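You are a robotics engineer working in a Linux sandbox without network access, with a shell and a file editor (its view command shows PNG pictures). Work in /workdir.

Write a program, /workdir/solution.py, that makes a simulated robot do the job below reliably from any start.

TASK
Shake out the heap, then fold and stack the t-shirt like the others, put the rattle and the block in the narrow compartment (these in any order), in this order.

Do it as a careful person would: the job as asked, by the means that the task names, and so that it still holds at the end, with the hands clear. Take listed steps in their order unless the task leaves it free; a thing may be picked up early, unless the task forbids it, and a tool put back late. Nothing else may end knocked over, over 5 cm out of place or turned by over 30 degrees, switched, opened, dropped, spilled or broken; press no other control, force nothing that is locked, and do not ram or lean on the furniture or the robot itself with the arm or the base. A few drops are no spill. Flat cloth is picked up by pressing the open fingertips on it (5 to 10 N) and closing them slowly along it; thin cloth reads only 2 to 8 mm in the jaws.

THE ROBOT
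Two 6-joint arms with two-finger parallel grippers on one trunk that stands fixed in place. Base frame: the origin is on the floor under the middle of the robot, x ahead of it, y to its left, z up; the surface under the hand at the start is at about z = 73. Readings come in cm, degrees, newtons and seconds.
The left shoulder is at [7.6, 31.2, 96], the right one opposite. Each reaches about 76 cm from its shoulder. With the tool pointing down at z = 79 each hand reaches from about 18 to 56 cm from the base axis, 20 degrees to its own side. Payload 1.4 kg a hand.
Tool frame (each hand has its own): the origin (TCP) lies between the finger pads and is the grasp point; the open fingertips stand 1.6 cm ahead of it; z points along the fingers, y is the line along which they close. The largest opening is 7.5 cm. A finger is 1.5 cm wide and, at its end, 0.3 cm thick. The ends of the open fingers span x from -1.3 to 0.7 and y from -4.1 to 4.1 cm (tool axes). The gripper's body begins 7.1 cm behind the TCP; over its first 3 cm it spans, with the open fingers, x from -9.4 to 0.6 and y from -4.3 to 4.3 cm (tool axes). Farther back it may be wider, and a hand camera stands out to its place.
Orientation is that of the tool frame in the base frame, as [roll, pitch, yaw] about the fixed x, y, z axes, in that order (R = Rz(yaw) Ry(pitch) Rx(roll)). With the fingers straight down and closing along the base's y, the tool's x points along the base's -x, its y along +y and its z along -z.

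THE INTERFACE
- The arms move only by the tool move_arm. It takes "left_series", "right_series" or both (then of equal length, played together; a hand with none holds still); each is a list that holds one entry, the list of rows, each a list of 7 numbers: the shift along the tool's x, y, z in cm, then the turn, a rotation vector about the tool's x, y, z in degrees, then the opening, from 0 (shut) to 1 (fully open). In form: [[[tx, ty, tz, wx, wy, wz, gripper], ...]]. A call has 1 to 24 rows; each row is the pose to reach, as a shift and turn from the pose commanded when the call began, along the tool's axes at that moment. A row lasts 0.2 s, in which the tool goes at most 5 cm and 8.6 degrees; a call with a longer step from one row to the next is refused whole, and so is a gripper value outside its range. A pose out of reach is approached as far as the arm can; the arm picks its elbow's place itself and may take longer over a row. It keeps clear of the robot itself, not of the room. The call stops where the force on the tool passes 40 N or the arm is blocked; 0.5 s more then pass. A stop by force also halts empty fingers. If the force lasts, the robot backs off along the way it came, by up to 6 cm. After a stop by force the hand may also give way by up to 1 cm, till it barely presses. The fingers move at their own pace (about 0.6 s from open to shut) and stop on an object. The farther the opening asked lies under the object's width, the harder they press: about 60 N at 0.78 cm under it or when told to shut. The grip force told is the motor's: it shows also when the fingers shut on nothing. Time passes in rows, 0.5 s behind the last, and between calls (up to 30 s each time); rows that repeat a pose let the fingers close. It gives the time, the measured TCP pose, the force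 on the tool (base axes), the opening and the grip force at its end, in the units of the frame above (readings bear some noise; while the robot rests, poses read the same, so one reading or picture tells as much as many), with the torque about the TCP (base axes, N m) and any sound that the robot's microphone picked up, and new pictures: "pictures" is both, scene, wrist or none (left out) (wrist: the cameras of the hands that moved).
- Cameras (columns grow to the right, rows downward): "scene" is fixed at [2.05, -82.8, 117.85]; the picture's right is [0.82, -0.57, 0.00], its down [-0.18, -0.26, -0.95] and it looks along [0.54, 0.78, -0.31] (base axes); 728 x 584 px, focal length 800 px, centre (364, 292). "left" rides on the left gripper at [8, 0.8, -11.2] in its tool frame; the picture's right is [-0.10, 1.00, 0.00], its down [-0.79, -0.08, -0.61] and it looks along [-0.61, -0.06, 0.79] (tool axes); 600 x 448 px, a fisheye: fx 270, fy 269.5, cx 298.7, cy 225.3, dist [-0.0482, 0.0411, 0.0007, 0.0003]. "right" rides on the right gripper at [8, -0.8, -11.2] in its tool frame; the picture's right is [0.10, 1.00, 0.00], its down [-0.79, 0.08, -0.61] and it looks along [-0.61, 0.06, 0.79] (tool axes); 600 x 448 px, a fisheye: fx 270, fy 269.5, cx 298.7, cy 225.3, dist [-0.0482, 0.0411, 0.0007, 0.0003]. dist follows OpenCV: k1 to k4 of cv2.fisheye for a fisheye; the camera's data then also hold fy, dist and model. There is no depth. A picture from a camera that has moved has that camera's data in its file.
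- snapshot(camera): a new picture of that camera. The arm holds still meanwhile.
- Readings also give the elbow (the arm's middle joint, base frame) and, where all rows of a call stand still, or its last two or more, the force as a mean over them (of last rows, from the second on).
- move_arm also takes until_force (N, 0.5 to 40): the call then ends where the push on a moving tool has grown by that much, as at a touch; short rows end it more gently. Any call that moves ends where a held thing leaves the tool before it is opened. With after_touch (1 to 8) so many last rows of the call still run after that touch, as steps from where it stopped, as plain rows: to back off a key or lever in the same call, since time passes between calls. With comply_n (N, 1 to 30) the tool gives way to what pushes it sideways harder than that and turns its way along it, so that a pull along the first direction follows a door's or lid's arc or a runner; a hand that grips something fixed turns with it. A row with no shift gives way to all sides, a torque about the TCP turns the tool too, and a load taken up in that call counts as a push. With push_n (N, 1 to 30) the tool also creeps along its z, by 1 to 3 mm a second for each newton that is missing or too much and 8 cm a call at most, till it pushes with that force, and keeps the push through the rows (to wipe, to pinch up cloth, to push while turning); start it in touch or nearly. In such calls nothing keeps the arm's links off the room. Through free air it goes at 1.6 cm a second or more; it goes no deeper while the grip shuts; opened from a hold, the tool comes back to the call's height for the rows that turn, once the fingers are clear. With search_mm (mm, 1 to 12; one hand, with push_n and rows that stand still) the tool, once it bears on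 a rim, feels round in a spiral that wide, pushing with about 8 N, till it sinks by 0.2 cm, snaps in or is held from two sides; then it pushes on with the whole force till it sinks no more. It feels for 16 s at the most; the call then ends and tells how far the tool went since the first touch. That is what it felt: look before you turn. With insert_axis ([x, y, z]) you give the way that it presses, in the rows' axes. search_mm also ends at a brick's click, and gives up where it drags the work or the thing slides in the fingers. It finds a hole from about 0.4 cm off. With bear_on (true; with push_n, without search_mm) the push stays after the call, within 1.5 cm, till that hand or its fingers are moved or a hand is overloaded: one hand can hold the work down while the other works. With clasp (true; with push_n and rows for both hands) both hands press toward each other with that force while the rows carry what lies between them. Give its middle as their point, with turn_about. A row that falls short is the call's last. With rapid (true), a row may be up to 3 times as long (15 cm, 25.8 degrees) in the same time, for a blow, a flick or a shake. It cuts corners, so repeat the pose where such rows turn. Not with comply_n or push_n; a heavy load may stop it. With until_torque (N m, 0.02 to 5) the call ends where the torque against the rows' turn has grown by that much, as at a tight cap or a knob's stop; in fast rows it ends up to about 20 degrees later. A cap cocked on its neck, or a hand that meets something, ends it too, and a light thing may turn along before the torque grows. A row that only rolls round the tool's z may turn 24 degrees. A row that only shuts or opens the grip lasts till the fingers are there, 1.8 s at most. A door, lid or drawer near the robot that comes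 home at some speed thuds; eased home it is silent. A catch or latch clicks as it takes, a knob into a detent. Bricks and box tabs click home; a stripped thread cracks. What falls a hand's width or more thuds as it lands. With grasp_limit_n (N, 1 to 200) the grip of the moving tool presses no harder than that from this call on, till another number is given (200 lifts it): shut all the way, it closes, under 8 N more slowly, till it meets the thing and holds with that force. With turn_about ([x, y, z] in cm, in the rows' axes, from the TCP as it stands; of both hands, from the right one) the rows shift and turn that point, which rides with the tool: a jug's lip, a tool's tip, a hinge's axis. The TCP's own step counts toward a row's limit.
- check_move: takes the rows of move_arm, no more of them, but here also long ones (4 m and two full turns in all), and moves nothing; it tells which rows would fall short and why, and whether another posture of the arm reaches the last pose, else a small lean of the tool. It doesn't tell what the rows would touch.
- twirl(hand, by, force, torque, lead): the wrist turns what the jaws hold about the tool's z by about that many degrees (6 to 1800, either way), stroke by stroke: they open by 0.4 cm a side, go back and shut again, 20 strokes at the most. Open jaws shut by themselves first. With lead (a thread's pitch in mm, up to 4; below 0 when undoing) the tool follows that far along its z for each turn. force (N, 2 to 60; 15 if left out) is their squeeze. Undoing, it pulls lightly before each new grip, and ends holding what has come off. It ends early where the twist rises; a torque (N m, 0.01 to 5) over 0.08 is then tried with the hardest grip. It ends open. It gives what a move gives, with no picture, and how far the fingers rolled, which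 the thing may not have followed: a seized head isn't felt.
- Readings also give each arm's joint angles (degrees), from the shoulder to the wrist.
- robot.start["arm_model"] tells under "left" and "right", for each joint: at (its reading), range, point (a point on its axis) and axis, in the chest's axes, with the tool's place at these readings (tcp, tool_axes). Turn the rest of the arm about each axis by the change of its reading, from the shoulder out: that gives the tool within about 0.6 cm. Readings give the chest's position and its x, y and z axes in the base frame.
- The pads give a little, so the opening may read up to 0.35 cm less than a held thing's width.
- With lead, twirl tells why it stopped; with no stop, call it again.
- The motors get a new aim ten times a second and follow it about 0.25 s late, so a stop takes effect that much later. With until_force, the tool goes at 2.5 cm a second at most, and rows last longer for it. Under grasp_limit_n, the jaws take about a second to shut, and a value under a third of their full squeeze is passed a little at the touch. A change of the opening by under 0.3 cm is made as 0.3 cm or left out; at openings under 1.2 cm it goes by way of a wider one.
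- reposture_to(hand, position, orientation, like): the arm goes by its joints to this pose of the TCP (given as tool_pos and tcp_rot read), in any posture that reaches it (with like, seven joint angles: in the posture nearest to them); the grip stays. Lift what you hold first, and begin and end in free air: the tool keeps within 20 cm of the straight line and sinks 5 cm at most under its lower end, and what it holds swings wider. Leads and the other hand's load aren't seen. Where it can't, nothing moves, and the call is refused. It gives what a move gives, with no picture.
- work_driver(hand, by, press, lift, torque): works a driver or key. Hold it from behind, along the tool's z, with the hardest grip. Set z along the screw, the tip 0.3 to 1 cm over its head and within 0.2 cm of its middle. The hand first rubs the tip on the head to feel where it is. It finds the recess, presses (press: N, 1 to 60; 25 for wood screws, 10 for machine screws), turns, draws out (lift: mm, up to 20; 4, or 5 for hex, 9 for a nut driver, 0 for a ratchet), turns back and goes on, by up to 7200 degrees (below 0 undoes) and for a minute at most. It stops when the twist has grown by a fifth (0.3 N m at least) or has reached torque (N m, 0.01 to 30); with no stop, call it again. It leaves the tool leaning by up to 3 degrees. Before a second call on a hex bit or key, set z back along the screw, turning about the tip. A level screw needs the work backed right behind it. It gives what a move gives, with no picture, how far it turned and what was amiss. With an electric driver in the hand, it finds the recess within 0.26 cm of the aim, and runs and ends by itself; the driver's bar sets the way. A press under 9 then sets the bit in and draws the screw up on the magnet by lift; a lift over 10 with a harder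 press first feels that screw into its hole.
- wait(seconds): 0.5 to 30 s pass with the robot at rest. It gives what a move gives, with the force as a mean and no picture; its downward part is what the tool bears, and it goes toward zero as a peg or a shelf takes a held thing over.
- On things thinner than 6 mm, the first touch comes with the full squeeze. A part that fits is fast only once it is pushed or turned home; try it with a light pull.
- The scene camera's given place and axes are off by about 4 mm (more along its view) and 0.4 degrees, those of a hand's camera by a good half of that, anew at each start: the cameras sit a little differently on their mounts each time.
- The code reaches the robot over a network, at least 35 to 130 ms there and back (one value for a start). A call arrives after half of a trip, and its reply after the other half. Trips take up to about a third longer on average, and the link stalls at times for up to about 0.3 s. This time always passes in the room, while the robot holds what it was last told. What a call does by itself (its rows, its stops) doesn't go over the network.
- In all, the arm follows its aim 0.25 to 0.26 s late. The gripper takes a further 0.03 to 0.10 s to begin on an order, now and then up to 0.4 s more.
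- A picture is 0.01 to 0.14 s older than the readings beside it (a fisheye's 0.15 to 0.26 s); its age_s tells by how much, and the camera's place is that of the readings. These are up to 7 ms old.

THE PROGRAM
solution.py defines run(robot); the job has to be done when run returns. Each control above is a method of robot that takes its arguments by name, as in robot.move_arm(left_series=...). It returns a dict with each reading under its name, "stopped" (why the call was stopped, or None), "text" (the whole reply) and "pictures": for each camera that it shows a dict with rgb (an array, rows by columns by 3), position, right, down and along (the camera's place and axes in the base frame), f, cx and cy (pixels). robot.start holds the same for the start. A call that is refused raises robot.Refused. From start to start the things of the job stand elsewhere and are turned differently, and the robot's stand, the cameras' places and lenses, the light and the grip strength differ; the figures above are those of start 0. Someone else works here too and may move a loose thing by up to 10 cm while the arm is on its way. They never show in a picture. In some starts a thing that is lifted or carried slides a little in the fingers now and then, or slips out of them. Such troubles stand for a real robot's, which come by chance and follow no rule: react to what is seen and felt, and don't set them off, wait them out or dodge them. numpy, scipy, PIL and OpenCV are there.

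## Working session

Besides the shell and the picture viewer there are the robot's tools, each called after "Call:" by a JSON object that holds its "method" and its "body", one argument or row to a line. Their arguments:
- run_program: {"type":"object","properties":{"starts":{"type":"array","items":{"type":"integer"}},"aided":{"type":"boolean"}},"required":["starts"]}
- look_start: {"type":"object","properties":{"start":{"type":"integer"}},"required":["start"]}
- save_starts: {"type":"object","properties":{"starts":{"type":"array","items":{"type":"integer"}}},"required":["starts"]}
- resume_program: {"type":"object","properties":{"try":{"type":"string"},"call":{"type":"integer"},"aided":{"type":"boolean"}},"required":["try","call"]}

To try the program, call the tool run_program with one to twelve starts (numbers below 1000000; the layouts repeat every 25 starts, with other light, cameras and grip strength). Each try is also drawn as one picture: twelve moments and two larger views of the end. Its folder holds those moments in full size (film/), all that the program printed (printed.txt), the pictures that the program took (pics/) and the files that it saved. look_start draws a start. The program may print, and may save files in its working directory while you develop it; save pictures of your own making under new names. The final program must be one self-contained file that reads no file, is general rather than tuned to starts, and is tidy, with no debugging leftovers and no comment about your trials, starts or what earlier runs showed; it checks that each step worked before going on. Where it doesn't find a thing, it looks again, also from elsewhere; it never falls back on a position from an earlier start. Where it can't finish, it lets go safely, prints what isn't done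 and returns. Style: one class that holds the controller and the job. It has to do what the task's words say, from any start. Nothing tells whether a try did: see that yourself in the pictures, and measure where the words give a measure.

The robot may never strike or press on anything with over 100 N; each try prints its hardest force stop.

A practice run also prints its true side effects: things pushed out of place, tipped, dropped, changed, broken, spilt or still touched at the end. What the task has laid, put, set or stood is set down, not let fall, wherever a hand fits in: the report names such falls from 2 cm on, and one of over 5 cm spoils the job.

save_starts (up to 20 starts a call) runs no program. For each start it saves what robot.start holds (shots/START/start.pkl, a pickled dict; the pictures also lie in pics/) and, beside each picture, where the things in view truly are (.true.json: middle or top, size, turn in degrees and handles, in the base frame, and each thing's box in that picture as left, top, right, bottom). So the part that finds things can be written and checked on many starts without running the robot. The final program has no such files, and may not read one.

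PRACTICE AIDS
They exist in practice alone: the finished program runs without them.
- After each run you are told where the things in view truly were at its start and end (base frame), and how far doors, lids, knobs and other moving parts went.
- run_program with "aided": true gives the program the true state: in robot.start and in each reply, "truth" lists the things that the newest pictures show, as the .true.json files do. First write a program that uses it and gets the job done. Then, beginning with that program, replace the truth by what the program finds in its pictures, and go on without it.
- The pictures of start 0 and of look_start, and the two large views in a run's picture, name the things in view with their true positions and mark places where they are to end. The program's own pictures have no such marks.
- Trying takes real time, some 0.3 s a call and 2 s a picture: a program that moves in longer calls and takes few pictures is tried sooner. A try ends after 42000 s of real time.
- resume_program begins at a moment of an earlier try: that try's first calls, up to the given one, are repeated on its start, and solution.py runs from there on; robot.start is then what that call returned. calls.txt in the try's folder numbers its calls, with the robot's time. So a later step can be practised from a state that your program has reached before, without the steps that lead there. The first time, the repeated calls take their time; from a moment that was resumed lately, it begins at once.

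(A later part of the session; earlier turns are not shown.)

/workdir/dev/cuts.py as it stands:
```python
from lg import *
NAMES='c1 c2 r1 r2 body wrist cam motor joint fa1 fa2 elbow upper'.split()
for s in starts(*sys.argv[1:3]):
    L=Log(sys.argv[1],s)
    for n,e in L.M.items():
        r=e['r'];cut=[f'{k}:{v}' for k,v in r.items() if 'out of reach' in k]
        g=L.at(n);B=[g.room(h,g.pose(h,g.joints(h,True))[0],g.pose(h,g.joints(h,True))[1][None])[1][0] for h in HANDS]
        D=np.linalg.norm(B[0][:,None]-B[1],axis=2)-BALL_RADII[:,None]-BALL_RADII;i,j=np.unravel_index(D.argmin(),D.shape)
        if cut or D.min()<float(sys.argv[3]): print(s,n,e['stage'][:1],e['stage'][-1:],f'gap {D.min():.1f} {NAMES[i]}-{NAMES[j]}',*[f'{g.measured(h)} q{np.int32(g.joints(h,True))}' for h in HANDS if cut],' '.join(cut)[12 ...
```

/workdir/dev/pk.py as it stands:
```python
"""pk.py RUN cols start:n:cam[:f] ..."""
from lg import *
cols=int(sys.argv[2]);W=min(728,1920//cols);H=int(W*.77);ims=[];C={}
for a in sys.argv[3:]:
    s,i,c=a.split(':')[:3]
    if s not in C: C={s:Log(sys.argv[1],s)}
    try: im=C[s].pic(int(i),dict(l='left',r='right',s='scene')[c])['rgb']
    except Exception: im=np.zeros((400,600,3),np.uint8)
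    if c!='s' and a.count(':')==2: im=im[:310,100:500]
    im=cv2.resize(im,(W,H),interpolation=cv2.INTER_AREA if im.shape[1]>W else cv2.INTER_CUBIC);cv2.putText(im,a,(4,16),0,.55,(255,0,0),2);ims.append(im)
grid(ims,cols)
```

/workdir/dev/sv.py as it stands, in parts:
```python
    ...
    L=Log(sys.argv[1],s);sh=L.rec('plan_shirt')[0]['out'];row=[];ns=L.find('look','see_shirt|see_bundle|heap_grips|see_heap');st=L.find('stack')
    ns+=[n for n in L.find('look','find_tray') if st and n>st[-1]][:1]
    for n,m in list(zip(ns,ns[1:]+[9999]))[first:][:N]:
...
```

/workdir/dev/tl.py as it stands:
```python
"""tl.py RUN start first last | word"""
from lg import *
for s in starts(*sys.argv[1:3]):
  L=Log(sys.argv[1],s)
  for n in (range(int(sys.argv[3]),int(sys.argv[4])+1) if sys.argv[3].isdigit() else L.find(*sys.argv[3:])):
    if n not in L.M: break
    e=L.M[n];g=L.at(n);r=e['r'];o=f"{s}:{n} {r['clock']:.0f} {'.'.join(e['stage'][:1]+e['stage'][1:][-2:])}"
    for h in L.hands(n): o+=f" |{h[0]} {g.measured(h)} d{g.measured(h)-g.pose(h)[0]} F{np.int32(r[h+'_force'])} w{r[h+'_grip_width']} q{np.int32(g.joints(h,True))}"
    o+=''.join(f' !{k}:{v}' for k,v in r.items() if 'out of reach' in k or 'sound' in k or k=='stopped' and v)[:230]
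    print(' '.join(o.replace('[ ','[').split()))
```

Call:
{"method": "run_program", "body": {
  "starts": [26,31,2,34,30,40,13,39,45,21,23,49],
  "aided": true
}}

```text
start 26: the program ran to its end; ended at 150 s after 72 calls; force stops 0; side effects: none; picture: runs/021_start26/film.png
truly, at the start (base frame, cm): green baby t-shirt middle [53.4, -0.4, 75.3], its own corners (two of the hem, then the upper outer ends) [[45.0, -3.9, 73.2], [52.9, -8.5, 74.5], [60.4, -8.2, 74.1], [48.2, 9.0, 73.1]], the middle of its top edge [64.5, -1.9, 74.5], 24% lying open; rattle middle [51.9, 24.1, 74.6], turned 118.0 degrees; narrow compartment top [67.8, -37.7, 73.6], turned -106.0 degrees; block middle [43.0, 34.8, 74.9], turned -144.0 degrees; folded baby t-shirt middle [50.7, -33.2, 76.6], turned -105.0 degrees; folded baby t-shirt middle [51.0, -32.8, 74.6], turned -108.0 degrees
truly, at the end (base frame, cm): green baby t-shirt middle [50.1, 12.4, 73.4], its own corners (two of the hem, then the upper outer ends) [[72.9, 21.2, 73.2], [64.4, -5.5, 74.3], [35.0, -6.1, 74.0], [50.2, 32.8, 73.1]], the middle of its top edge [34.7, 15.4, 73.2], 89% lying open; rattle middle [62.7, 42.6, 74.6], turned -164.0 degrees; narrow compartment top [67.8, -37.7, 73.6], turned -106.0 degrees; block middle [48.8, 43.5, 74.9], turned -168.0 degrees
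truly, parts that move: light switch rocker turns from -7 (shut) to 7 (open) degrees: -7 at the start, -7 to -7 on the way, -7 at the end
variant 26 1.0 10
fold_shirt: a move was stopped: stopped in row 2 (left hand): the arm was blocked (arm near the other arm); the commanded pose is now the measured one
EXC  stopped in row 2 (left hand): the arm was blocked (arm near the other arm); the commanded pose is now the measured one

EXC  stopped in row 1 (left hand): the arm was blocked (arm near the other arm); the commanded pose is now the measured one

start 31: the program ran to its end; ended at 312 s after 158 calls; force stops 1, the hardest at 42 N; side effects: none; picture: runs/021_start31/film.png
truly, at the start (base frame, cm): green baby t-shirt middle [41.0, -31.5, 75.3], its own corners (two of the hem, then the upper outer ends) [[33.8, -25.9, 73.2], [33.7, -35.0, 74.5], [37.7, -41.3, 74.1], [46.6, -22.3, 73.1]], the middle of its top edge [45.2, -41.9, 74.5], 24% lying open; rattle middle [58.0, 2.8, 74.6], turned -12.0 degrees; narrow compartment top [24.0, -61.8, 73.6], turned -144.0 degrees; block middle [43.2, -11.3, 74.9], turned -13.0 degrees; folded baby t-shirt middle [13.3, -47.6, 76.6], turned -143.0 degrees; folded baby t-shirt middle [13.9, -47.7, 74.6], turned -145.0 degrees; wooden gift tray middle [16.5, -51.3, 74.3], turned -144.0 degrees
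truly, at the end (base frame, cm): green baby t-shirt middle [45.1, -18.6, 73.8], its own corners (two of the hem, then the upper outer ends) [[55.2, -5.1, 74.1], [64.0, -9.6, 74.3], [35.2, -22.0, 73.5], [36.2, -21.3, 74.3]], the middle of its top edge [32.8, -29.5, 73.4], 54% lying open; rattle middle [22.2, -65.0, 75.2], turned -145.0 degrees; narrow compartment top [25.0, -62.7, 73.6], turned -145.0 degrees; block middle [30.1, -59.0, 75.5], turned -55.0 degrees; folded baby t-shirt middle [14.4, -48.4, 76.6], turned -144.0 degrees; folded baby t-shirt middle [15.1, -48.4, 74.6], turned -146.0 degrees; wooden gift tray middle [17.5, -52.1, 74.3], turned -145.0 degrees
truly, parts that move: light switch rocker turns from -7 (shut) to 7 (open) degrees: -7 at the start, -7 to -7 on the way, -7 at the end
variant 31 2.0 10
fold_shirt: a move was stopped: stopped in row 8 (right hand): the force on the tool passed its limit at 42 N (the readings are from after the stop); the commanded pose is now the measured one
EXC on the tool passed its limit at 42 N (the readings are from after the stop); the commanded pose is now the measured one

start 2: the program ran to its end; ended at 384 s after 191 calls; force stops 0; side effects: none; picture: runs/021_start2/film.png
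truly, at the start (base frame, cm): green baby t-shirt middle [39.7, -12.9, 75.3], its own corners (two of the hem, then the upper outer ends) [[30.6, -12.1, 73.2], [35.5, -19.8, 74.5], [42.3, -23.0, 74.1], [39.4, -2.2, 73.1]], the middle of its top edge [48.9, -19.4, 74.5], 24% lying open; rattle middle [43.2, 22.1, 74.6], turned -107.0 degrees; narrow compartment top [50.3, -52.3, 73.6], turned -85.0 degrees; block middle [32.3, 22.9, 74.9], turned 173.0 degrees; folded baby t-shirt middle [32.7, -54.1, 76.6], turned -84.0 degrees; folded baby t-shirt middle [33.2, -53.3, 74.6], turned -87.0 degrees; wooden gift tray middle [37.5, -53.3, 74.3], turned -85.0 degrees
truly, at the end (base frame, cm): green baby t-shirt middle [31.3, -54.0, 78.9], its own corners (two of the hem, then the upper outer ends) [[37.6, -50.2, 78.5], [37.0, -58.8, 78.5], [36.0, -52.4, 79.6], [37.9, -51.6, 79.5]], the middle of its top edge [41.2, -55.7, 77.8], 30% lying open; rattle middle [51.0, -55.6, 75.2], turned -85.0 degrees; narrow compartment top [50.4, -51.8, 73.6], turned -86.0 degrees; block middle [49.8, -45.6, 75.5], turned 94.0 degrees; folded baby t-shirt middle [32.7, -53.5, 76.6], turned -85.0 degrees; light switch rocker middle [68.6, 32.0, 114.3], turned to -7.0 degrees (shut -7.0, open 7.0)
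truly, parts that move: light switch rocker turns from -7 (shut) to 7 (open) degrees: -7 at the start, -7 to -7 on the way, -7 at the end
variant 2 3.0 10

start 34: the program ran to its end; ended at 410 s after 196 calls; force stops 0; side effects: baby tee is still touched; picture: runs/021_start34/film.png
truly, at the start (base frame, cm): green baby t-shirt middle [49.6, -5.7, 75.3], its own corners (two of the hem, then the upper outer ends) [[43.4, 1.0, 73.2], [41.9, -8.0, 74.5], [44.8, -14.9, 74.1], [56.6, 2.4, 73.1]], the middle of its top edge [52.1, -16.7, 74.5], 24% lying open; rattle middle [67.6, 14.9, 74.6], turned -97.0 degrees; narrow compartment top [30.0, -47.1, 73.6], turned -138.0 degrees; block middle [51.2, 21.8, 74.9], turned 148.0 degrees; folded baby t-shirt middle [18.0, -34.1, 76.6], turned -137.0 degrees; folded baby t-shirt middle [18.7, -34.1, 74.6], turned -140.0 degrees; wooden gift tray middle [21.5, -37.5, 74.3], turned -138.0 degrees
truly, at the end (base frame, cm): green baby t-shirt middle [18.9, -34.9, 78.8], its own corners (two of the hem, then the upper outer ends) [[26.3, -37.7, 78.9], [15.6, -43.8, 78.1], [23.8, -38.5, 78.4], [20.1, -28.1, 79.0]], the middle of its top edge [25.9, -43.5, 77.8], 29% lying open; rattle middle [27.8, -53.1, 75.2], turned 41.0 degrees; narrow compartment top [30.4, -50.3, 73.6], turned -140.0 degrees; block middle [35.5, -46.6, 75.5], turned 71.0 degrees; folded baby t-shirt middle [18.7, -37.0, 76.6], turned -139.0 degrees; folded baby t-shirt middle [19.4, -37.1, 74.6], turned -141.0 degrees; wooden gift tray middle [22.1, -40.5, 74.3], turned -140.0 degrees
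truly, parts that move: light switch rocker turns from -7 (shut) to 7 (open) degrees: -7 at the start, -7 to -7 on the way, -7 at the end
variant 34 1.0 14

start 30: the program ran to its end; ended at 314 s after 168 calls; force stops 1, the hardest at 40 N; side effects: none; picture: runs/021_start30/film.png
truly, at the start (base frame, cm): green baby t-shirt middle [48.0, -10.4, 75.3], its own corners (two of the hem, then the upper outer ends) [[39.3, -12.9, 73.2], [46.6, -18.3, 74.5], [54.1, -18.8, 74.1], [43.9, -0.5, 73.1]], the middle of its top edge [58.9, -13.1, 74.5], 24% lying open; rattle middle [55.7, 19.2, 74.6], turned -28.0 degrees; narrow compartment top [65.6, -50.8, 73.6], turned -101.0 degrees; block middle [40.2, 23.2, 74.9], turned 59.0 degrees; folded baby t-shirt middle [48.1, -47.8, 76.6], turned -100.0 degrees; folded baby t-shirt middle [48.6, -47.4, 74.6], turned -102.0 degrees; wooden gift tray middle [53.0, -48.3, 74.3], turned -101.0 degrees
truly, at the end (base frame, cm): green baby t-shirt middle [46.4, 6.7, 73.8], its own corners (two of the hem, then the upper outer ends) [[63.1, 9.1, 76.8], [65.8, -2.5, 74.0], [39.1, 11.9, 75.3], [36.1, 4.8, 75.7]], the middle of its top edge [29.5, 7.4, 73.2], 54% lying open; rattle middle [65.2, -54.4, 75.2], turned -100.0 degrees; narrow compartment top [65.6, -50.8, 73.6], turned -101.0 degrees; block middle [65.4, -44.2, 75.5], turned -12.0 degrees; folded baby t-shirt middle [48.1, -47.8, 76.6], turned -100.0 degrees
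truly, parts that move: light switch rocker turns from -7 (shut) to 7 (open) degrees: -7 at the start, -7 to -7 on the way, -7 at the end
variant 30 2.0 14
fold_shirt: a move was stopped: stopped in row 4 (right hand): the held thing left the tool; the commanded pose is now the measured one
EXC ve was stopped: stopped in row 4 (right hand): the held thing left the tool; the commanded pose is now the measured one

pack_toys: a move was stopped: stopped in row 4 (right hand): the force on the tool passed its limit at 40 N (the readings are from after the stop); the commanded pose is now the measured one

start 40: the program ran to its end; ended at 675 s after 422 calls; force stops 1, the hardest at 75 N; side effects: gift tray was pushed out of place; picture: runs/021_start40/film.png
truly, at the start (base frame, cm): green baby t-shirt middle [34.4, -34.5, 75.3], its own corners (two of the hem, then the upper outer ends) [[25.5, -32.8, 73.2], [29.6, -40.9, 74.5], [36.1, -44.7, 74.1], [35.2, -23.7, 73.1]], the middle of its top edge [43.0, -41.8, 74.5], 24% lying open; rattle middle [63.1, -6.3, 74.6], turned -94.0 degrees; narrow compartment top [21.3, -71.4, 73.6], turned -111.0 degrees; block middle [51.4, 4.5, 74.9], turned -53.0 degrees
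truly, at the end (base frame, cm): green baby t-shirt middle [54.2, -7.0, 74.4], its own corners (two of the hem, then the upper outer ends) [[52.6, -3.4, 74.1], [61.0, -6.0, 73.9], [54.3, -4.5, 74.7], [59.7, 0.3, 73.5]], the middle of its top edge [61.6, 0.7, 73.2], 28% lying open; rattle middle [40.9, -20.1, 74.6], turned 160.0 degrees; narrow compartment top [50.3, -38.9, 73.6], turned -110.0 degrees; block middle [52.3, -31.7, 75.5], turned 129.0 degrees; folded baby t-shirt middle [33.5, -33.2, 76.6], turned -109.0 degrees; folded baby t-shirt middle [34.3, -32.6, 74.6], turned -111.0 degrees; wooden gift tray middle [38.2, -34.5, 74.3], turned -110.0 degrees; light switch rocker middle [85.2, -25.9, 114.3], turned to -7.0 degrees (shut -7.0, open 7.0)
truly, parts that move: light switch rocker turns from -7 (shut) to 7 (open) degrees: -7 at the start, -7 to -7 on the way, -7 at the end
variant 40 3.0 14
make_room: a move was stopped: stopped in row 4 (right hand): the held thing left the tool; the commanded pose is now the measured one
stack: a move was stopped: stopped in row 1 (right hand): the force on the tool passed its limit at 75 N (the readings are from after the stop); the commanded pose is now the measured one
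EXC on the tool passed its limit at 75 N (the readings are from after the stop); the commanded pose is now the measured one

pack_toys: the rattle could not be picked up
pack_toys: the rattle could not be picked up
pack_toys: the rattle could not be picked up
pack_toys: the rattle could not be picked up
pack_toys: the rattle could not be picked up
pack_toys: the rattle could not be picked up
EXC  carry_toy
    raise RuntimeError(f"the {name} could not be picked up")
RuntimeError: the rattle could not be picked up

start 13: the program ran to its end; ended at 593 s after 344 calls; force stops 0; side effects: gift tray was pushed out of place; picture: runs/021_start13/film.png
truly, at the start (base frame, cm): green baby t-shirt middle [39.8, -33.7, 75.3], its own corners (two of the hem, then the upper outer ends) [[31.2, -31.1, 73.2], [34.4, -39.6, 74.6], [40.4, -44.1, 74.2], [41.7, -23.1, 73.1]], the middle of its top edge [47.5, -41.9, 74.5], 24% lying open; rattle middle [62.1, -0.6, 74.6], turned 71.0 degrees; narrow compartment top [36.0, -59.3, 73.6], turned -130.0 degrees; block middle [46.8, -15.6, 74.9], turned -51.0 degrees; folded baby t-shirt middle [22.3, -48.1, 76.6], turned -129.0 degrees; folded baby t-shirt middle [23.2, -47.9, 74.6], turned -132.0 degrees; wooden gift tray middle [26.2, -51.0, 74.3], turned -130.0 degrees
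truly, at the end (base frame, cm): green baby t-shirt middle [49.2, -21.1, 74.3], its own corners (two of the hem, then the upper outer ends) [[55.1, -17.0, 73.2], [58.5, -28.2, 73.5], [62.4, -35.2, 73.9], [32.5, -6.2, 73.2]], the middle of its top edge [53.9, -14.5, 74.2], 36% lying open; rattle middle [1.4, -62.2, 74.6], turned -60.0 degrees; narrow compartment top [33.0, -63.0, 73.6], turned -128.0 degrees; block middle [14.7, -68.1, 74.9], turned -171.0 degrees; folded baby t-shirt middle [18.8, -52.4, 76.6], turned -127.0 degrees; folded baby t-shirt middle [19.7, -52.1, 74.6], turned -129.0 degrees; wooden gift tray middle [22.8, -55.1, 74.3], turned -128.0 degrees
truly, parts that move: light switch rocker turns from -7 (shut) to 7 (open) degrees: -7 at the start, -7 to -7 on the way, -7 at the end
variant 13 1.0 10
fold_shirt: an arm could not follow its way
EXC e 413, in drive
    raise RuntimeError("an arm could not follow its way")
RuntimeError: an arm could not follow its way

pack_toys: the block could not be picked up
pack_toys: the block could not be picked up
pack_toys: the block could not be picked up
pack_toys: the block could not be picked up
pack_toys: the block could not be picked up
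pack_toys: the block could not be picked up
EXC n carry_toy
    raise RuntimeError(f"the {name} could not be picked up")
RuntimeError: the block could not be picked up

start 39: the program ran to its end; ended at 366 s after 182 calls; force stops 0; side effects: none; picture: runs/021_start39/film.png
truly, at the start (base frame, cm): green baby t-shirt middle [35.7, -5.0, 75.3], its own corners (two of the hem, then the upper outer ends) [[27.2, -8.3, 73.2], [35.0, -13.0, 74.5], [42.5, -12.9, 74.1], [30.7, 4.5, 73.1]], the middle of its top edge [46.8, -6.8, 74.5], 24% lying open; rattle middle [34.6, 18.8, 74.6], turned -57.0 degrees; narrow compartment top [57.2, -48.5, 73.6], turned -110.0 degrees; block middle [28.5, 33.4, 74.9], turned -99.0 degrees; folded baby t-shirt middle [40.4, -42.6, 76.6], turned -109.0 degrees; folded baby t-shirt middle [40.7, -42.4, 74.6], turned -112.0 degrees; wooden gift tray middle [45.1, -44.0, 74.3], turned -110.0 degrees; light switch rocker middle [68.5, 42.0, 114.3], turned to -7.0 degrees (shut -7.0, open 7.0)
truly, at the end (base frame, cm): green baby t-shirt middle [40.0, -41.8, 78.8], its own corners (two of the hem, then the upper outer ends) [[47.1, -38.4, 79.2], [44.4, -50.7, 78.2], [46.4, -41.1, 79.6], [38.5, -41.3, 78.1]], the middle of its top edge [50.0, -42.1, 79.2], 30% lying open; rattle middle [55.6, -52.4, 75.2], turned 69.0 degrees; narrow compartment top [57.0, -48.1, 73.6], turned -111.0 degrees; block middle [58.9, -42.6, 75.5], turned 99.0 degrees; folded baby t-shirt middle [40.3, -42.2, 76.6], turned -110.0 degrees; light switch rocker middle [68.5, 42.0, 114.3], turned to -7.0 degrees (shut -7.0, open 7.0)
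truly, parts that move: light switch rocker turns from -7 (shut) to 7 (open) degrees: -7 at the start, -7 to -7 on the way, -7 at the end
variant 39 2.0 10

start 45: the program ran to its end; ended at 359 s after 169 calls; force stops 0; side effects: none; picture: runs/021_start45/film.png
truly, at the start (base frame, cm): green baby t-shirt middle [42.9, -33.2, 75.3], its own corners (two of the hem, then the upper outer ends) [[35.5, -27.9, 73.2], [35.9, -37.0, 74.5], [40.1, -43.2, 74.1], [48.1, -23.8, 73.1]], the middle of its top edge [47.6, -43.4, 74.5], 24% lying open; rattle middle [58.5, -16.2, 74.6], turned -109.0 degrees; narrow compartment top [22.1, -68.9, 73.6], turned -159.0 degrees; block middle [53.2, 7.6, 74.9], turned 27.0 degrees; folded baby t-shirt middle [15.4, -52.5, 76.6], turned -158.0 degrees; folded baby t-shirt middle [15.8, -52.5, 74.6], turned -160.0 degrees; wooden gift tray middle [17.5, -56.9, 74.3], turned -159.0 degrees
truly, at the end (base frame, cm): green baby t-shirt middle [16.0, -51.7, 79.3], its own corners (two of the hem, then the upper outer ends) [[27.0, -51.0, 76.8], [13.3, -55.1, 78.5], [17.9, -55.4, 78.2], [22.9, -55.1, 78.6]], the middle of its top edge [20.2, -61.0, 77.8], 28% lying open; rattle middle [19.6, -72.8, 75.2], turned -161.0 degrees; narrow compartment top [23.5, -70.9, 73.6], turned -161.0 degrees; block middle [29.3, -68.9, 75.5], turned -133.0 degrees; folded baby t-shirt middle [17.3, -54.3, 76.6], turned -160.0 degrees; folded baby t-shirt middle [17.6, -54.3, 74.6], turned -162.0 degrees; wooden gift tray middle [19.3, -58.8, 74.3], turned -161.0 degrees
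truly, parts that move: light switch rocker turns from -7 (shut) to 7 (open) degrees: -7 at the start, -7 to -7 on the way, -7 at the end
variant 45 3.0 10

start 21: the program ran to its end; ended at 389 s after 189 calls; force stops 0; side effects: none; picture: runs/021_start21/film.png
truly, at the start (base frame, cm): green baby t-shirt middle [34.6, -14.1, 75.3], its own corners (two of the hem, then the upper outer ends) [[25.5, -13.2, 73.2], [30.3, -21.0, 74.5], [37.1, -24.2, 74.1], [34.4, -3.4, 73.1]], the middle of its top edge [43.7, -20.6, 74.5], 24% lying open; rattle middle [48.5, 19.7, 74.6], turned -20.0 degrees; narrow compartment top [50.2, -55.7, 73.6], turned -101.0 degrees; block middle [58.2, 29.9, 74.9], turned 85.0 degrees; folded baby t-shirt middle [32.7, -52.8, 76.6], turned -100.0 degrees; folded baby t-shirt middle [33.2, -52.4, 74.6], turned -102.0 degrees; wooden gift tray middle [37.5, -53.3, 74.3], turned -101.0 degrees
truly, at the end (base frame, cm): green baby t-shirt middle [32.3, -51.0, 78.9], its own corners (two of the hem, then the upper outer ends) [[37.4, -49.6, 78.9], [36.3, -61.9, 78.7], [35.5, -50.5, 78.5], [38.3, -51.2, 78.4]], the middle of its top edge [42.6, -54.3, 77.8], 33% lying open; rattle middle [49.8, -58.2, 75.2], turned 79.0 degrees; narrow compartment top [50.4, -54.8, 73.6], turned -101.0 degrees; block middle [51.8, -48.1, 75.5], turned 4.0 degrees; light switch rocker middle [68.6, 32.0, 114.3], turned to -7.0 degrees (shut -7.0, open 7.0)
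truly, parts that move: light switch rocker turns from -7 (shut) to 7 (open) degrees: -7 at the start, -7 to -7 on the way, -7 at the end
variant 21 1.0 14

start 23: the program ran to its end; ended at 215 s after 128 calls; force stops 0; side effects: none; picture: runs/021_start23/film.png
truly, at the start (base frame, cm): green baby t-shirt middle [47.5, 10.5, 75.3], its own corners (two of the hem, then the upper outer ends) [[39.7, 5.8, 73.2], [48.2, 2.5, 74.5], [55.6, 3.9, 74.1], [41.0, 19.0, 73.1]], the middle of its top edge [58.8, 10.7, 74.5], 24% lying open; rattle middle [48.3, 32.0, 74.6], turned 156.0 degrees; narrow compartment top [65.2, -33.3, 73.6], turned -106.0 degrees; block middle [33.2, 46.7, 74.9], turned -21.0 degrees; folded baby t-shirt middle [48.1, -28.9, 76.6], turned -105.0 degrees; folded baby t-shirt middle [48.5, -28.5, 74.6], turned -107.0 degrees; wooden gift tray middle [52.8, -29.8, 74.3], turned -106.0 degrees
truly, at the end (base frame, cm): green baby t-shirt middle [34.5, -33.1, 75.8], its own corners (two of the hem, then the upper outer ends) [[38.1, -13.5, 74.6], [41.5, -30.8, 79.9], [24.1, -40.1, 73.6], [36.0, -16.9, 73.1]], the middle of its top edge [26.5, -37.9, 73.2], 38% lying open; rattle middle [65.7, -37.8, 75.2], turned -106.0 degrees; narrow compartment top [65.2, -33.3, 73.6], turned -106.0 degrees; block middle [66.4, -26.6, 75.5], turned 148.0 degrees; folded baby t-shirt middle [48.0, -28.9, 76.6], turned -105.0 degrees; folded baby t-shirt middle [48.5, -28.5, 74.6], turned -107.0 degrees; wooden gift tray middle [52.8, -29.8, 74.3], turned -106.0 degrees
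truly, parts that move: light switch rocker turns from -7 (shut) to 7 (open) degrees: -7 at the start, -7 to -7 on the way, -7 at the end
variant 23 2.0 14
fold_shirt: the left arm has no room at [ 43. -42.  79.]
EXC ntimeError(f"the {hand} arm has no room at {np.round(tip)}")
RuntimeError: the left arm has no room at [ 43. -42.  79.]

start 49: the program ran to its end; ended at 227 s after 119 calls; force stops 1, the hardest at 52 N; side effects: none; picture: runs/021_start49/film.png
truly, at the start (base frame, cm): green baby t-shirt middle [36.6, 13.3, 75.3], its own corners (two of the hem, then the upper outer ends) [[27.5, 12.5, 73.2], [33.7, 5.8, 74.5], [40.9, 3.9, 74.1], [34.4, 23.9, 73.1]], the middle of its top edge [46.8, 8.6, 74.5], 24% lying open; rattle middle [57.3, 55.4, 74.6], turned 93.0 degrees; narrow compartment top [53.1, -25.8, 73.6], turned -110.0 degrees; block middle [26.6, 52.6, 74.9], turned 27.0 degrees; folded baby t-shirt middle [36.3, -20.0, 76.6], turned -109.0 degrees; folded baby t-shirt middle [36.6, -19.7, 74.6], turned -112.0 degrees; wooden gift tray middle [41.0, -21.3, 74.3], turned -110.0 degrees
truly, at the end (base frame, cm): green baby t-shirt middle [38.8, 20.6, 73.3], its own corners (two of the hem, then the upper outer ends) [[53.8, 35.5, 73.2], [59.0, 8.9, 73.6], [32.2, -1.4, 74.4], [27.9, 41.3, 74.2]], the middle of its top edge [22.0, 18.5, 73.2], 95% lying open; rattle middle [51.7, -30.8, 75.2], turned 70.0 degrees; narrow compartment top [53.2, -27.1, 73.6], turned -110.0 degrees; block middle [55.1, -21.6, 75.5], turned -80.0 degrees; folded baby t-shirt middle [36.5, -21.2, 76.6], turned -109.0 degrees; folded baby t-shirt middle [36.8, -21.0, 74.6], turned -112.0 degrees; wooden gift tray middle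 [41.2, -22.6, 74.3], turned -110.0 degrees
truly, parts that move: light switch rocker turns from -7 (shut) to 7 (open) degrees: -7 at the start, -7 to -7 on the way, -7 at the end
variant 49 3.0 14
fold_shirt: a move was stopped: stopped in row 1 (right hand): the force on the tool passed its limit at 52 N (the readings are from after the stop); the commanded pose is now the measured one
EXC on the tool passed its limit at 52 N (the readings are from after the stop); the commanded pose is now the measured one
```

```bash
cd /workdir/dev; sed -i "s/    ns+=\[n for n in L.find('look','find_tray')/    ns=[n for n in ns if n+1 not in ns];hp=[n for n in ns if 'pick_heap' in L.M[n]['stage']];ns=[n for n in ns if n not in hp[:-1]]\n    ns+=[n for n in L.find('look','find_tray')/" sv.py; python sv.py 021 26,31,30,40,13,23,49 0 6; python cuts.py 021 all 2.0 | cut -c1-260
```

```text
26 68 ['smooth'] ['travel'] gap 3.3 cam-motor [50.6 11.1 97.7] q[-20  38  49  70 -11 -19] [51.8 22.8 90.4] q[ 50  55  70 -18   1  33] ut of reach, approached as far as the arm can:row 17 (row 17: the arm would meet the other arm; short by 0.7 cm and 2.0 degree
26 69 ['smooth'] ['travel'] gap 3.3 cam-motor [50.5 11.1 97.8] q[-20  38  48  71 -11 -19] [51.8 22.8 90.4] q[ 49  55  70 -18   1  33] t of reach, approached as far as the arm can:row 1 (row 1: the arm would meet the other arm; short by 0.5 cm and 4.0 degrees) 
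26 72 ['find_tray'] ['travel'] gap 3.3 cam-motor [50.5 11.  97.8] q[-20  38  49  70 -11 -19] [51.8 22.8 90.5] q[ 49  55  70 -18   1  33] t of reach, approached as far as the arm can:row 1 (row 1: the arm would meet the other arm; short by 0.9 cm and 4.0 degree
13 57 ['smooth'] ['brush'] gap 8.0 motor-joint [ 50.1 -17.7  74. ] q[-49  65  67  -4   5   4] [ 16.3 -20.1  78.4] q[ 10  33 130  63  36 105] ut of reach, approached as far as the arm can:row 16 (row 16: the arm would meet the robot's body; short by 1.5 cm and 
13 58 ['smooth'] ['brush'] gap 8.0 motor-joint [ 50.2 -17.7  74. ] q[-48  65  67  -4   5   4] [ 16.3 -20.1  78.4] q[ 10  33 130  63  36 105] ut of reach, approached as far as the arm can:row 1 (row 1: the arm would meet the robot's body; short by 0.8 cm and 4.
13 59 ['smooth'] ['brush'] gap 8.0 motor-joint [ 50.2 -17.7  74. ] q[-48  65  67  -4   5   4] [ 16.3 -20.1  78.4] q[ 10  33 130  63  36 105] ut of reach, approached as far as the arm can:row 1 (row 1: the arm would meet the robot's body; short by 0.6 cm and 3.
13 61 ['smooth'] ['shift'] gap 8.0 motor-joint [ 48.4 -15.5  78.8] q[-48  57  67  10   5   4] [ 16.3 -20.1  78.4] q[ 10  33 130  63  36 105] ut of reach, approached as far as the arm can:row 1 (row 1: the arm would meet the robot's body; short by 1.3 cm and 0.
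13 62 ['smooth'] ['shift'] gap 8.0 motor-joint [ 48.4 -15.5  78.8] q[-48  57  67  10   5   4] [ 16.3 -20.1  78.4] q[ 10  33 130  63  36 105] ut of reach, approached as far as the arm can:row 1 (row 1: the arm would meet the robot's body; short by 1.2 cm and 0.
13 63 ['smooth'] ['shift'] gap 8.0 motor-joint [ 48.4 -15.5  78.9] q[-48  57  67  10   5   4] [ 16.3 -20.1  78.4] q[ 10  33 130  63  36 105] ut of reach, approached as far as the arm can:row 1 (row 1: the arm would meet the robot's body; short by 0.9 cm and 0.
```

View /tmp/v.png

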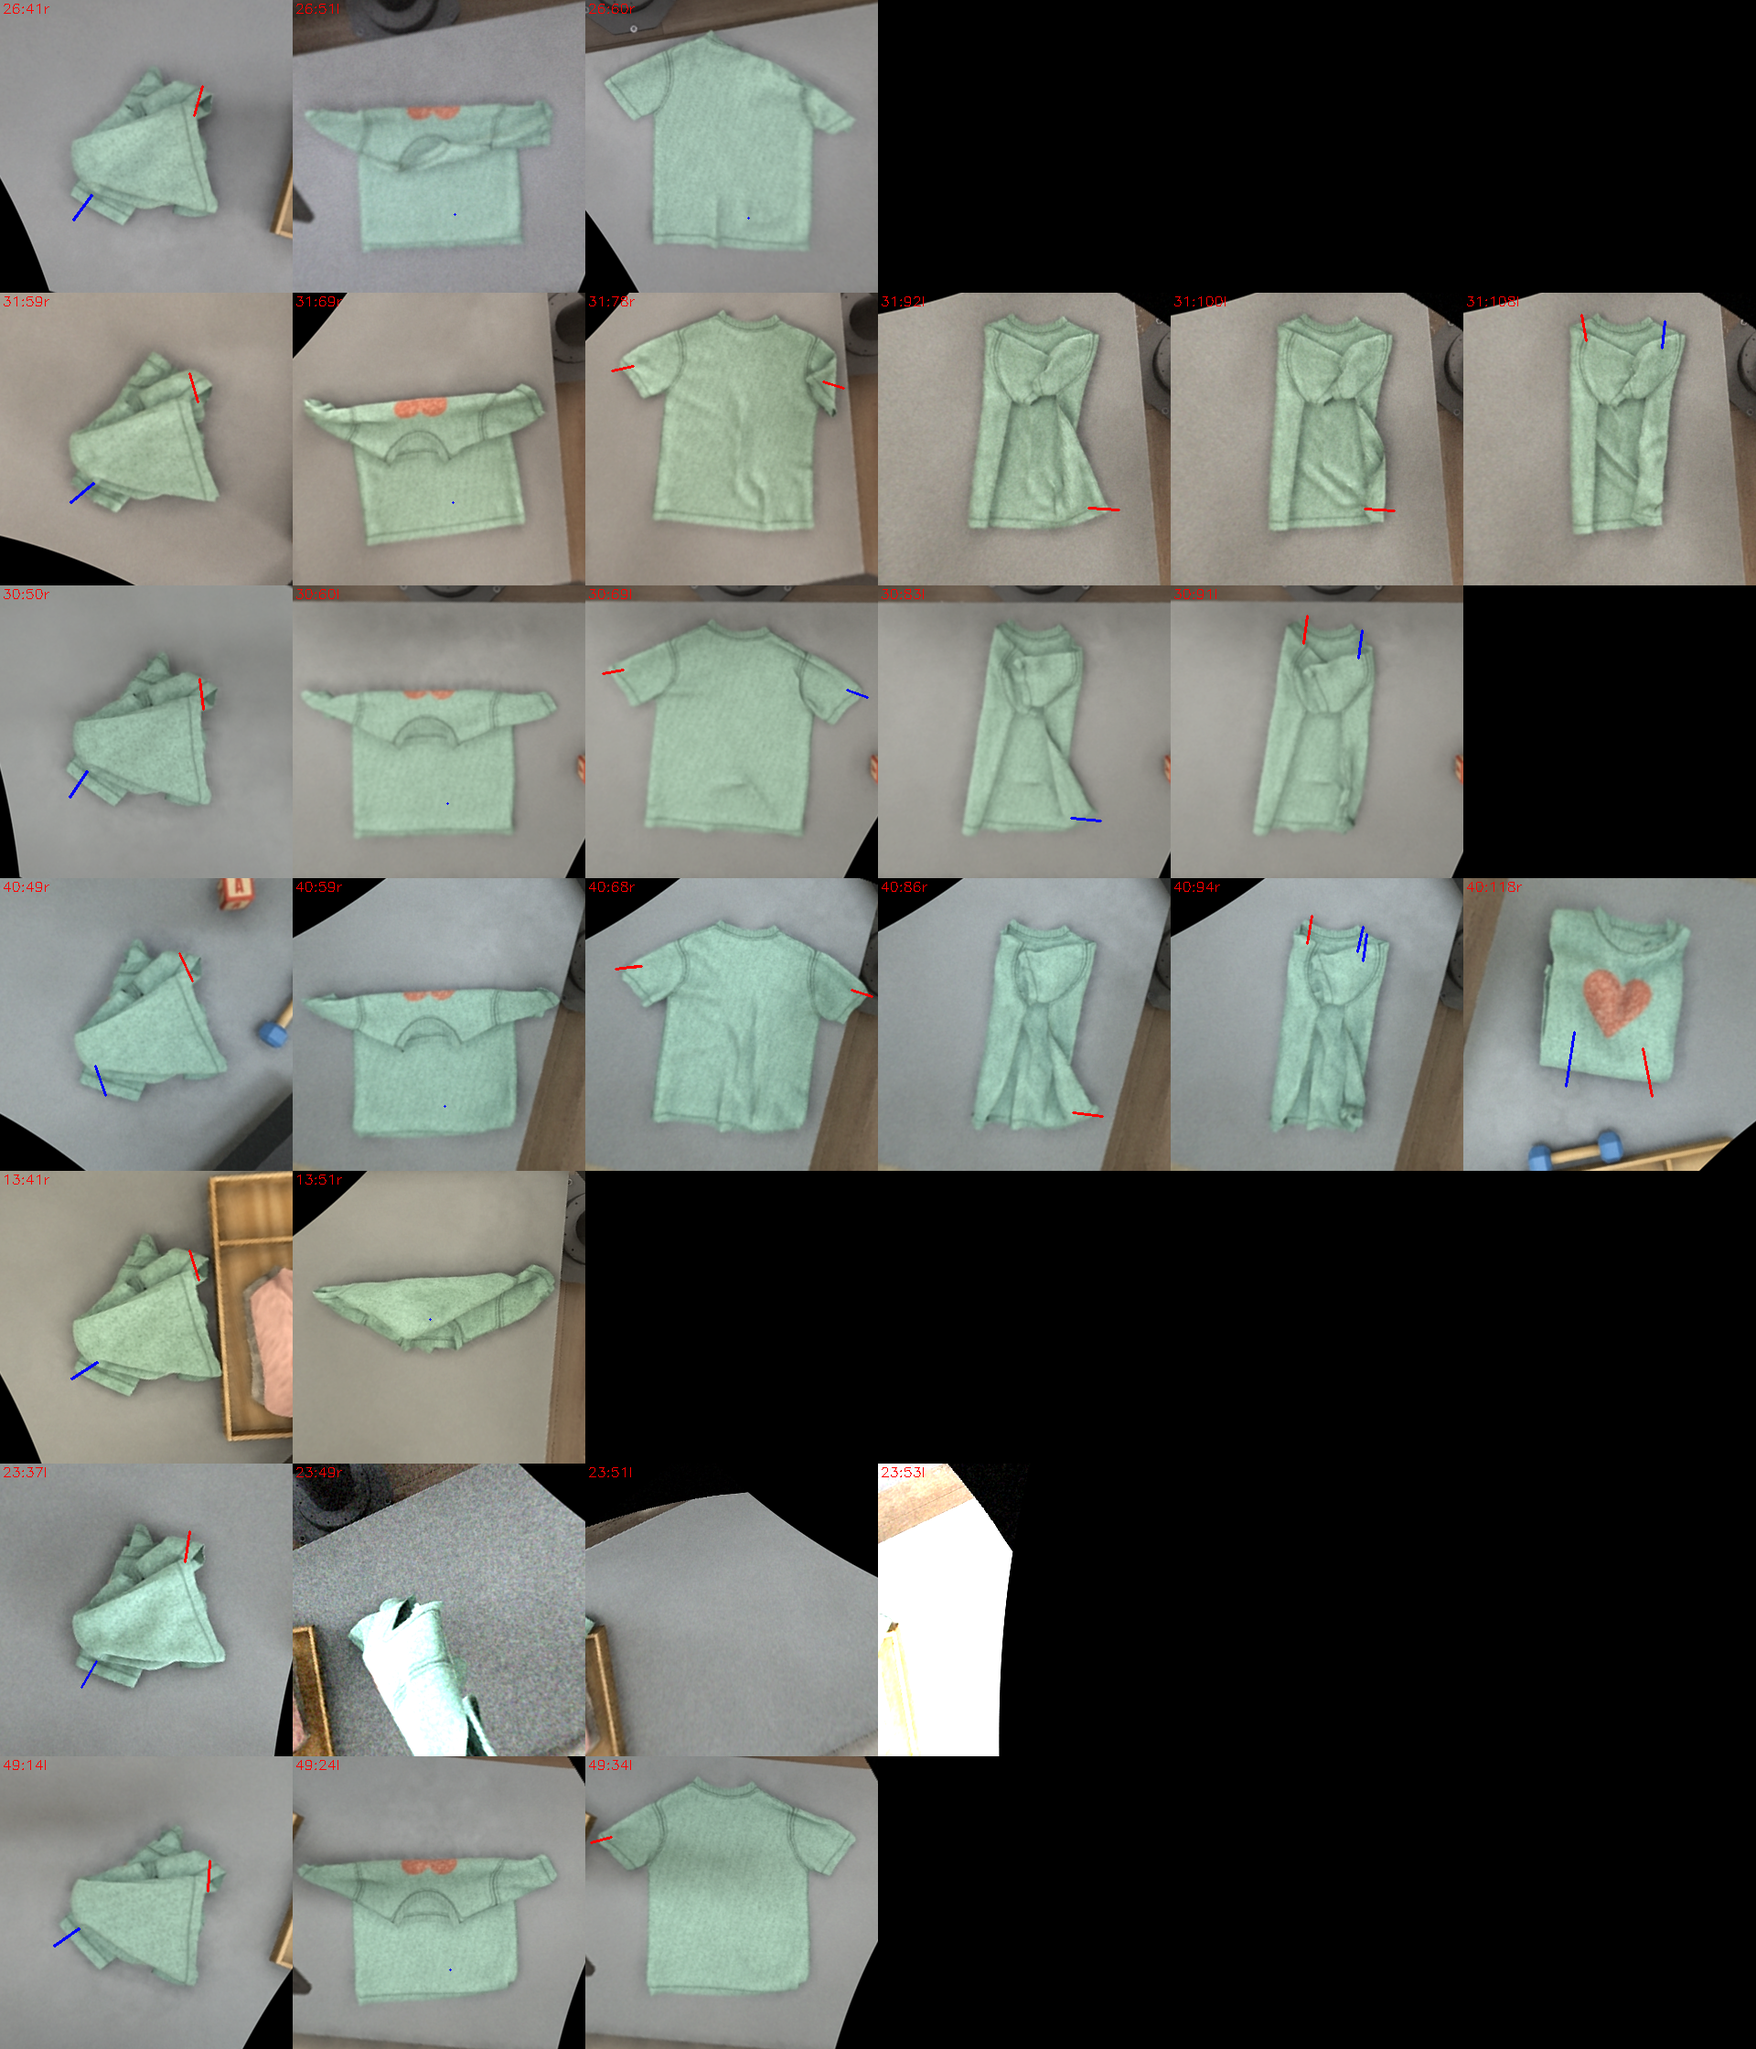

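```bash
cd /workdir/dev; (python tl.py 021 31 109 113; python tl.py 021 30 92 96; python tl.py 021 40 119 122; python tl.py 021 49 35 38; python tl.py 021 23 38 47; python tl.py 021 13 42 45;  python tl.py 021 26 66 68) | cut -c1-235; python pk.py 021 5 31:111:l 31:111:r 31:112:s 30:94:r 30:95:s 40:121:r:f 49:37:r:f 23:40:r 23:44:r 13:44:r
```

```text
31:109 231 fold_in_half.reach.travel |l [28.7 -21.2 80.7] d[0.1 -0.3 0.2] F[1 -2 0] w4.87 q[-64 50 70 26 -9 13] |r [37.5 -34. 80.7] d[0.2 -0.2 0.2] F[0 0 2] w4.84 q[-8 1 148 -4 -6 -36]
31:110 233 fold_in_half.press.lower |l [29.4 -22.4 75. ] d[0. 0. 0.] F[0 1 0] w4.87 q[-64 54 78 8 -9 13] |r [37.4 -34. 74.2] d[0. 0. 0.] F[0 1 2] w4.83 q[-7 18 155 -31 -6 -36] !stopped:stopped in row 8 (right hand): the force on the to
31:111 234 let_go.jaws |l [29.4 -22.4 75. ] d[-0. 0. -0.] F[-1 0 1] w5.67 q[-64 54 78 8 -9 12] |r [37.7 -33.7 74.3] d[0.2 0.2 0.1] F[-6 2 15] w5.61 q[-7 18 155 -31 -6 -36]
31:112 236 let_go.raise_hands.shift |l [29.3 -22.1 88.8] d[-0.1 0.2 -1.2] F[1 -1 0] w5.67 q[-63 44 62 34 -9 12]
31:113 238 let_go.raise_hands.shift |r [37.2 -34. 89.4] d[-0.2 -0. -0.6] F[1 0 -1] w5.63 q[-8 -14 139 18 -6 -36]
30:92 191 fold_in_half.reach.travel |l [32.5 12.6 80.7] d[0. -0.2 0.2] F[0 -1 1] w4.88 q[-19 16 126 31 -35 -75] |r [29.4 1.9 80.9] d[0.1 0.1 0.4] F[0 0 0] w4.88 q[49 19 125 4 17 29]
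30:93 194 fold_in_half.press.lower |l [32.7 12.6 73.4] d[1. -0.8 1.7] F[0 3 14] w4.88 q[-18 29 131 12 -36 -76] |r [30.1 2.8 73.7] d[1.4 1.9 2.3] F[-2 -5 14] w4.88 q[49 32 130 -18 17 29]
30:94 195 fold_in_half.pinch.jaws |l [33.7 12.2 73.5] d[2. -1.2 1.7] F[0 2 10] w0.29 q[-18 29 131 9 -37 -76] |r [30.8 3.3 73.8] d[2.2 2.4 2.5] F[0 0 8] w0.12 q[48 33 130 -21 17 30]
30:95 196 fold_in_half.turn_over |l [33.7 12.3 79. ] d[0. 0. 0.] F[0 0 -1] w0.27 q[-18 22 123 29 -36 -76] |r [30.7 1.4 78.9] d[0. 0. 0.] F[0 0 0] w0.0 q[47 23 124 1 18 32] !stopped:stopped in row 4 (right hand): the held thing left the
30:96 197 let_go |l [33.9 12.1 74.7] d[0.1 -0.2 0.2] F[0 0 0] w0.27 q[-18 29 125 19 -36 -76]
40:119 255 stack.reach.travel |l [45.5 -9.3 80.9] d[0.7 -0.3 0.4] F[0 1 1] w6.74 q[-46 42 92 2 5 7] |r [53.8 -15.9 80.6] d[0. 0.2 0.1] F[-1 0 1] w6.72 q[15 29 119 -18 -6 -42]
40:120 257 stack.press.lower |l [46.3 -9.9 74.1] d[2.5 -2. 3.4] F[-1 0 5] w6.74 q[-46 51 97 -18 5 7] |r [53.7 -16. 74.6] d[1.3 0.5 3.8] F[-18 -2 26] w6.67 q[15 41 124 -37 -6 -42]
40:121 258 stack.pinch.jaws |l [47. -10. 74.7] d[0. 0. 0.] F[0 0 1] w1.31 q[-46 51 97 -20 6 7] |r [54.1 -15.9 74.8] d[0. 0. 0.] F[0 0 0] w5.61 q[16 41 124 -39 -7 -42] !stopped:stopped in row 1 (right hand): the force on the tool passed
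40:122 259 let_go |l [47. -10.1 74.8] d[0. -0.1 0.3] F[0 1 1] w0.74 q[-46 51 97 -19 6 7] |r [54.1 -15.9 74.7] d[0. 0. 0.2] F[0 0 1] w0.64 q[16 41 124 -38 -7 -42]
49:35 96 fold_sides.reach.travel |l [25.9 39.3 103. ] d[-0.1 0. -0. ] F[0 0 1] w0.0 q[23 -19 106 74 1 0] |r [32.6 -2.6 80.8] d[0. 0.1 0.3] F[0 0 1] w3.78 q[45 29 103 35 -3 -26]
49:36 98 fold_sides.press.lower |r [32.5 -2.7 75.6] d[0.7 0.8 4.2] F[-2 0 27] w3.78 q[45 34 108 24 -3 -26]
49:37 99 fold_sides.pinch.jaws |r [33.2 -3.5 73.3] d[0. 0. 0.] F[0 0 0] w0.0 q[45 37 109 20 -6 -26] !stopped:stopped in row 1 (right hand): the force on the tool passed its limit at 52 N (the readings are from after the stop); the comm
49:38 100 let_go.jaws |l [25.9 39.3 103. ] d[-0.1 -0. -0. ] F[-1 0 -1] w5.66 q[23 -18 106 74 1 0] |r [32.9 -3.1 73.3] d[-0.3 0.4 -0. ] F[-1 -1 2] w5.66 q[45 37 109 19 -5 -26]
23:38 69 pick_heap.reach.travel |l [38.6 18.1 80.7] d[0. -0.3 0.2] F[0 0 0] w4.1 q[-20 25 109 43 13 82] |r [55.3 4.3 80.2] d[-0.2 -0.3 -0.3] F[-2 0 0] w4.1 q[27 76 24 56 32 45]
23:39 71 pick_heap.press.lower |l [38.7 18.3 73.3] d[1.1 -0.5 1.7] F[0 0 13] w4.06 q[-20 34 116 26 13 81] |r [56.1 4.9 74.6] d[2. 1.2 4.1] F[1 -1 6] w4.1 q[26 72 48 28 34 45]
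23:40 72 pick_heap.pinch.jaws |l [39.7 17.8 73.4] d[2.1 -0.9 1.8] F[0 0 7] w0.2 q[-20 34 116 23 13 82] |r [55.5 4.7 73.7] d[1.4 1.1 3.2] F[-1 0 3] w0.2 q[26 73 48 29 35 45]
23:41 77 shake_out |l [53.3 28.4 108.7] d[-0.4 -0.4 -0.3] F[-2 -1 -2] w0.2 q[ 4 17 67 53 -23 -21] |r [34.5 -12. 108.9] d[0.2 0.9 -0.1] F[0 0 -2] w0.2 q[38 1 80 73 -23 -37]
23:42 78 shake_out |l [53.3 28.5 108.7] d[-0.4 -0.3 -0.3] F[2 0 1] w0.2 q[ 4 17 67 53 -23 -22] |r [34.8 -12.2 109.3] d[0.6 0.7 0.3] F[1 1 0] w0.2 q[38 1 79 74 -22 -36]
23:43 84 shake_out |l [50.4 29.3 73.7] d[0.2 -0.3 -0.3] F[0 0 0] w0.2 q[-1 51 81 37 -3 -19] |r [31.7 -10.2 74.2] d[0.3 0.5 0.2] F[1 2 -1] w0.2 q[34 36 111 33 -6 -36]
23:44 85 shake_out.jaws |l [50.4 29.4 73.8] d[0.2 -0.3 -0.2] F[0 0 0] w3.78 q[-1 51 81 37 -3 -20] |r [31.6 -10.5 74.1] d[0.2 0.3 0.1] F[0 0 0] w3.78 q[34 36 111 33 -6 -36]
23:45 86 shake_out |l [51. 31.2 84.6] d[-0. -0.3 -0.4] F[2 0 0] w3.78 q[ 0 44 69 58 -3 -22] |r [30.3 -12.4 84.4] d[-0.3 0.2 -0.6] F[1 2 -1] w3.78 q[33 20 108 53 -6 -35]
23:46 89 smooth.reach.travel |l [26.2 39. 103. ] d[0.2 -0.3 -0. ] F[0 0 0] w3.78 q[22 -18 106 73 0 2] |r [46.4 -0.7 117.1] d[-0.2 0.2 -0.5] F[-2 0 -2] w0.2 q[ 25 24 45 71 14 -103]
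23:47 90 smooth.view_of.look |r [46.4 -0.7 117.1] d[-0.2 0.2 -0.5] F[-1 0 0] w0.2 q[ 25 24 45 71 14 -103]
13:42 90 pick_heap.reach.travel |l [40. -22.1 80.3] d[-0.1 -0.1 -0.2] F[1 -4 0] w4.1 q[-64 71 33 43 32 43] |r [40.3 -43.5 80.8] d[0.1 -0.2 0.3] F[0 0 1] w4.13 q[-21 29 102 47 14 84]
13:43 92 pick_heap.press.lower |l [40.4 -22.5 73.8] d[1.2 -1.9 3.3] F[0 -1 5] w4.1 q[-64 71 50 21 34 43] |r [40.3 -43.3 73.2] d[1.1 -0.4 1.7] F[0 -1 12] w4.13 q[-21 38 108 31 14 84]
13:44 98 pick_heap.pinch.jaws |l [40.4 -22.7 73.8] d[1.2 -2. 3.3] F[0 -1 5] w0.16 q[-64 72 50 21 34 44] |r [39.1 -42.8 73.1] d[-0.1 0.1 1.7] F[-1 1 11] w0.43 q[-21 38 110 32 13 84]
13:45 103 shake_out |l [32.2 -5.3 109.4] d[1.2 -0.5 0.4] F[0 0 -1] w0.08 q[-46 20 55 78 -7 76] |r [65.7 -33.1 108.2] d[-0.6 1.3 -0.8] F[-1 0 0] w0.27 q[-8 30 64 32 30 82]
26:66 140 smooth.brush |r [39.6 34.9 79.4] d[-0.4 0.2 -0.4] F[-1 -1 0] w0.0 q[61 77 55 -26 6 31]
26:67 141 smooth.brush.shift |l [62.5 12.4 79.2] d[-0. -0. -0.3] F[-2 0 0] w0.0 q[-7 60 59 31 -42 -54]
26:68 146 smooth.reach.travel |l [50.6 11.1 97.7] d[0. 0. 0.] F[3 0 1] w0.0 q[-20 38 49 70 -11 -19] |r [51.8 22.8 90.4] d[0. 0. 0.] F[-1 0 0] w0.0 q[50 55 70 -18 1 33] !right hand out of reach, approached as far as the arm can:row 17 (
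```

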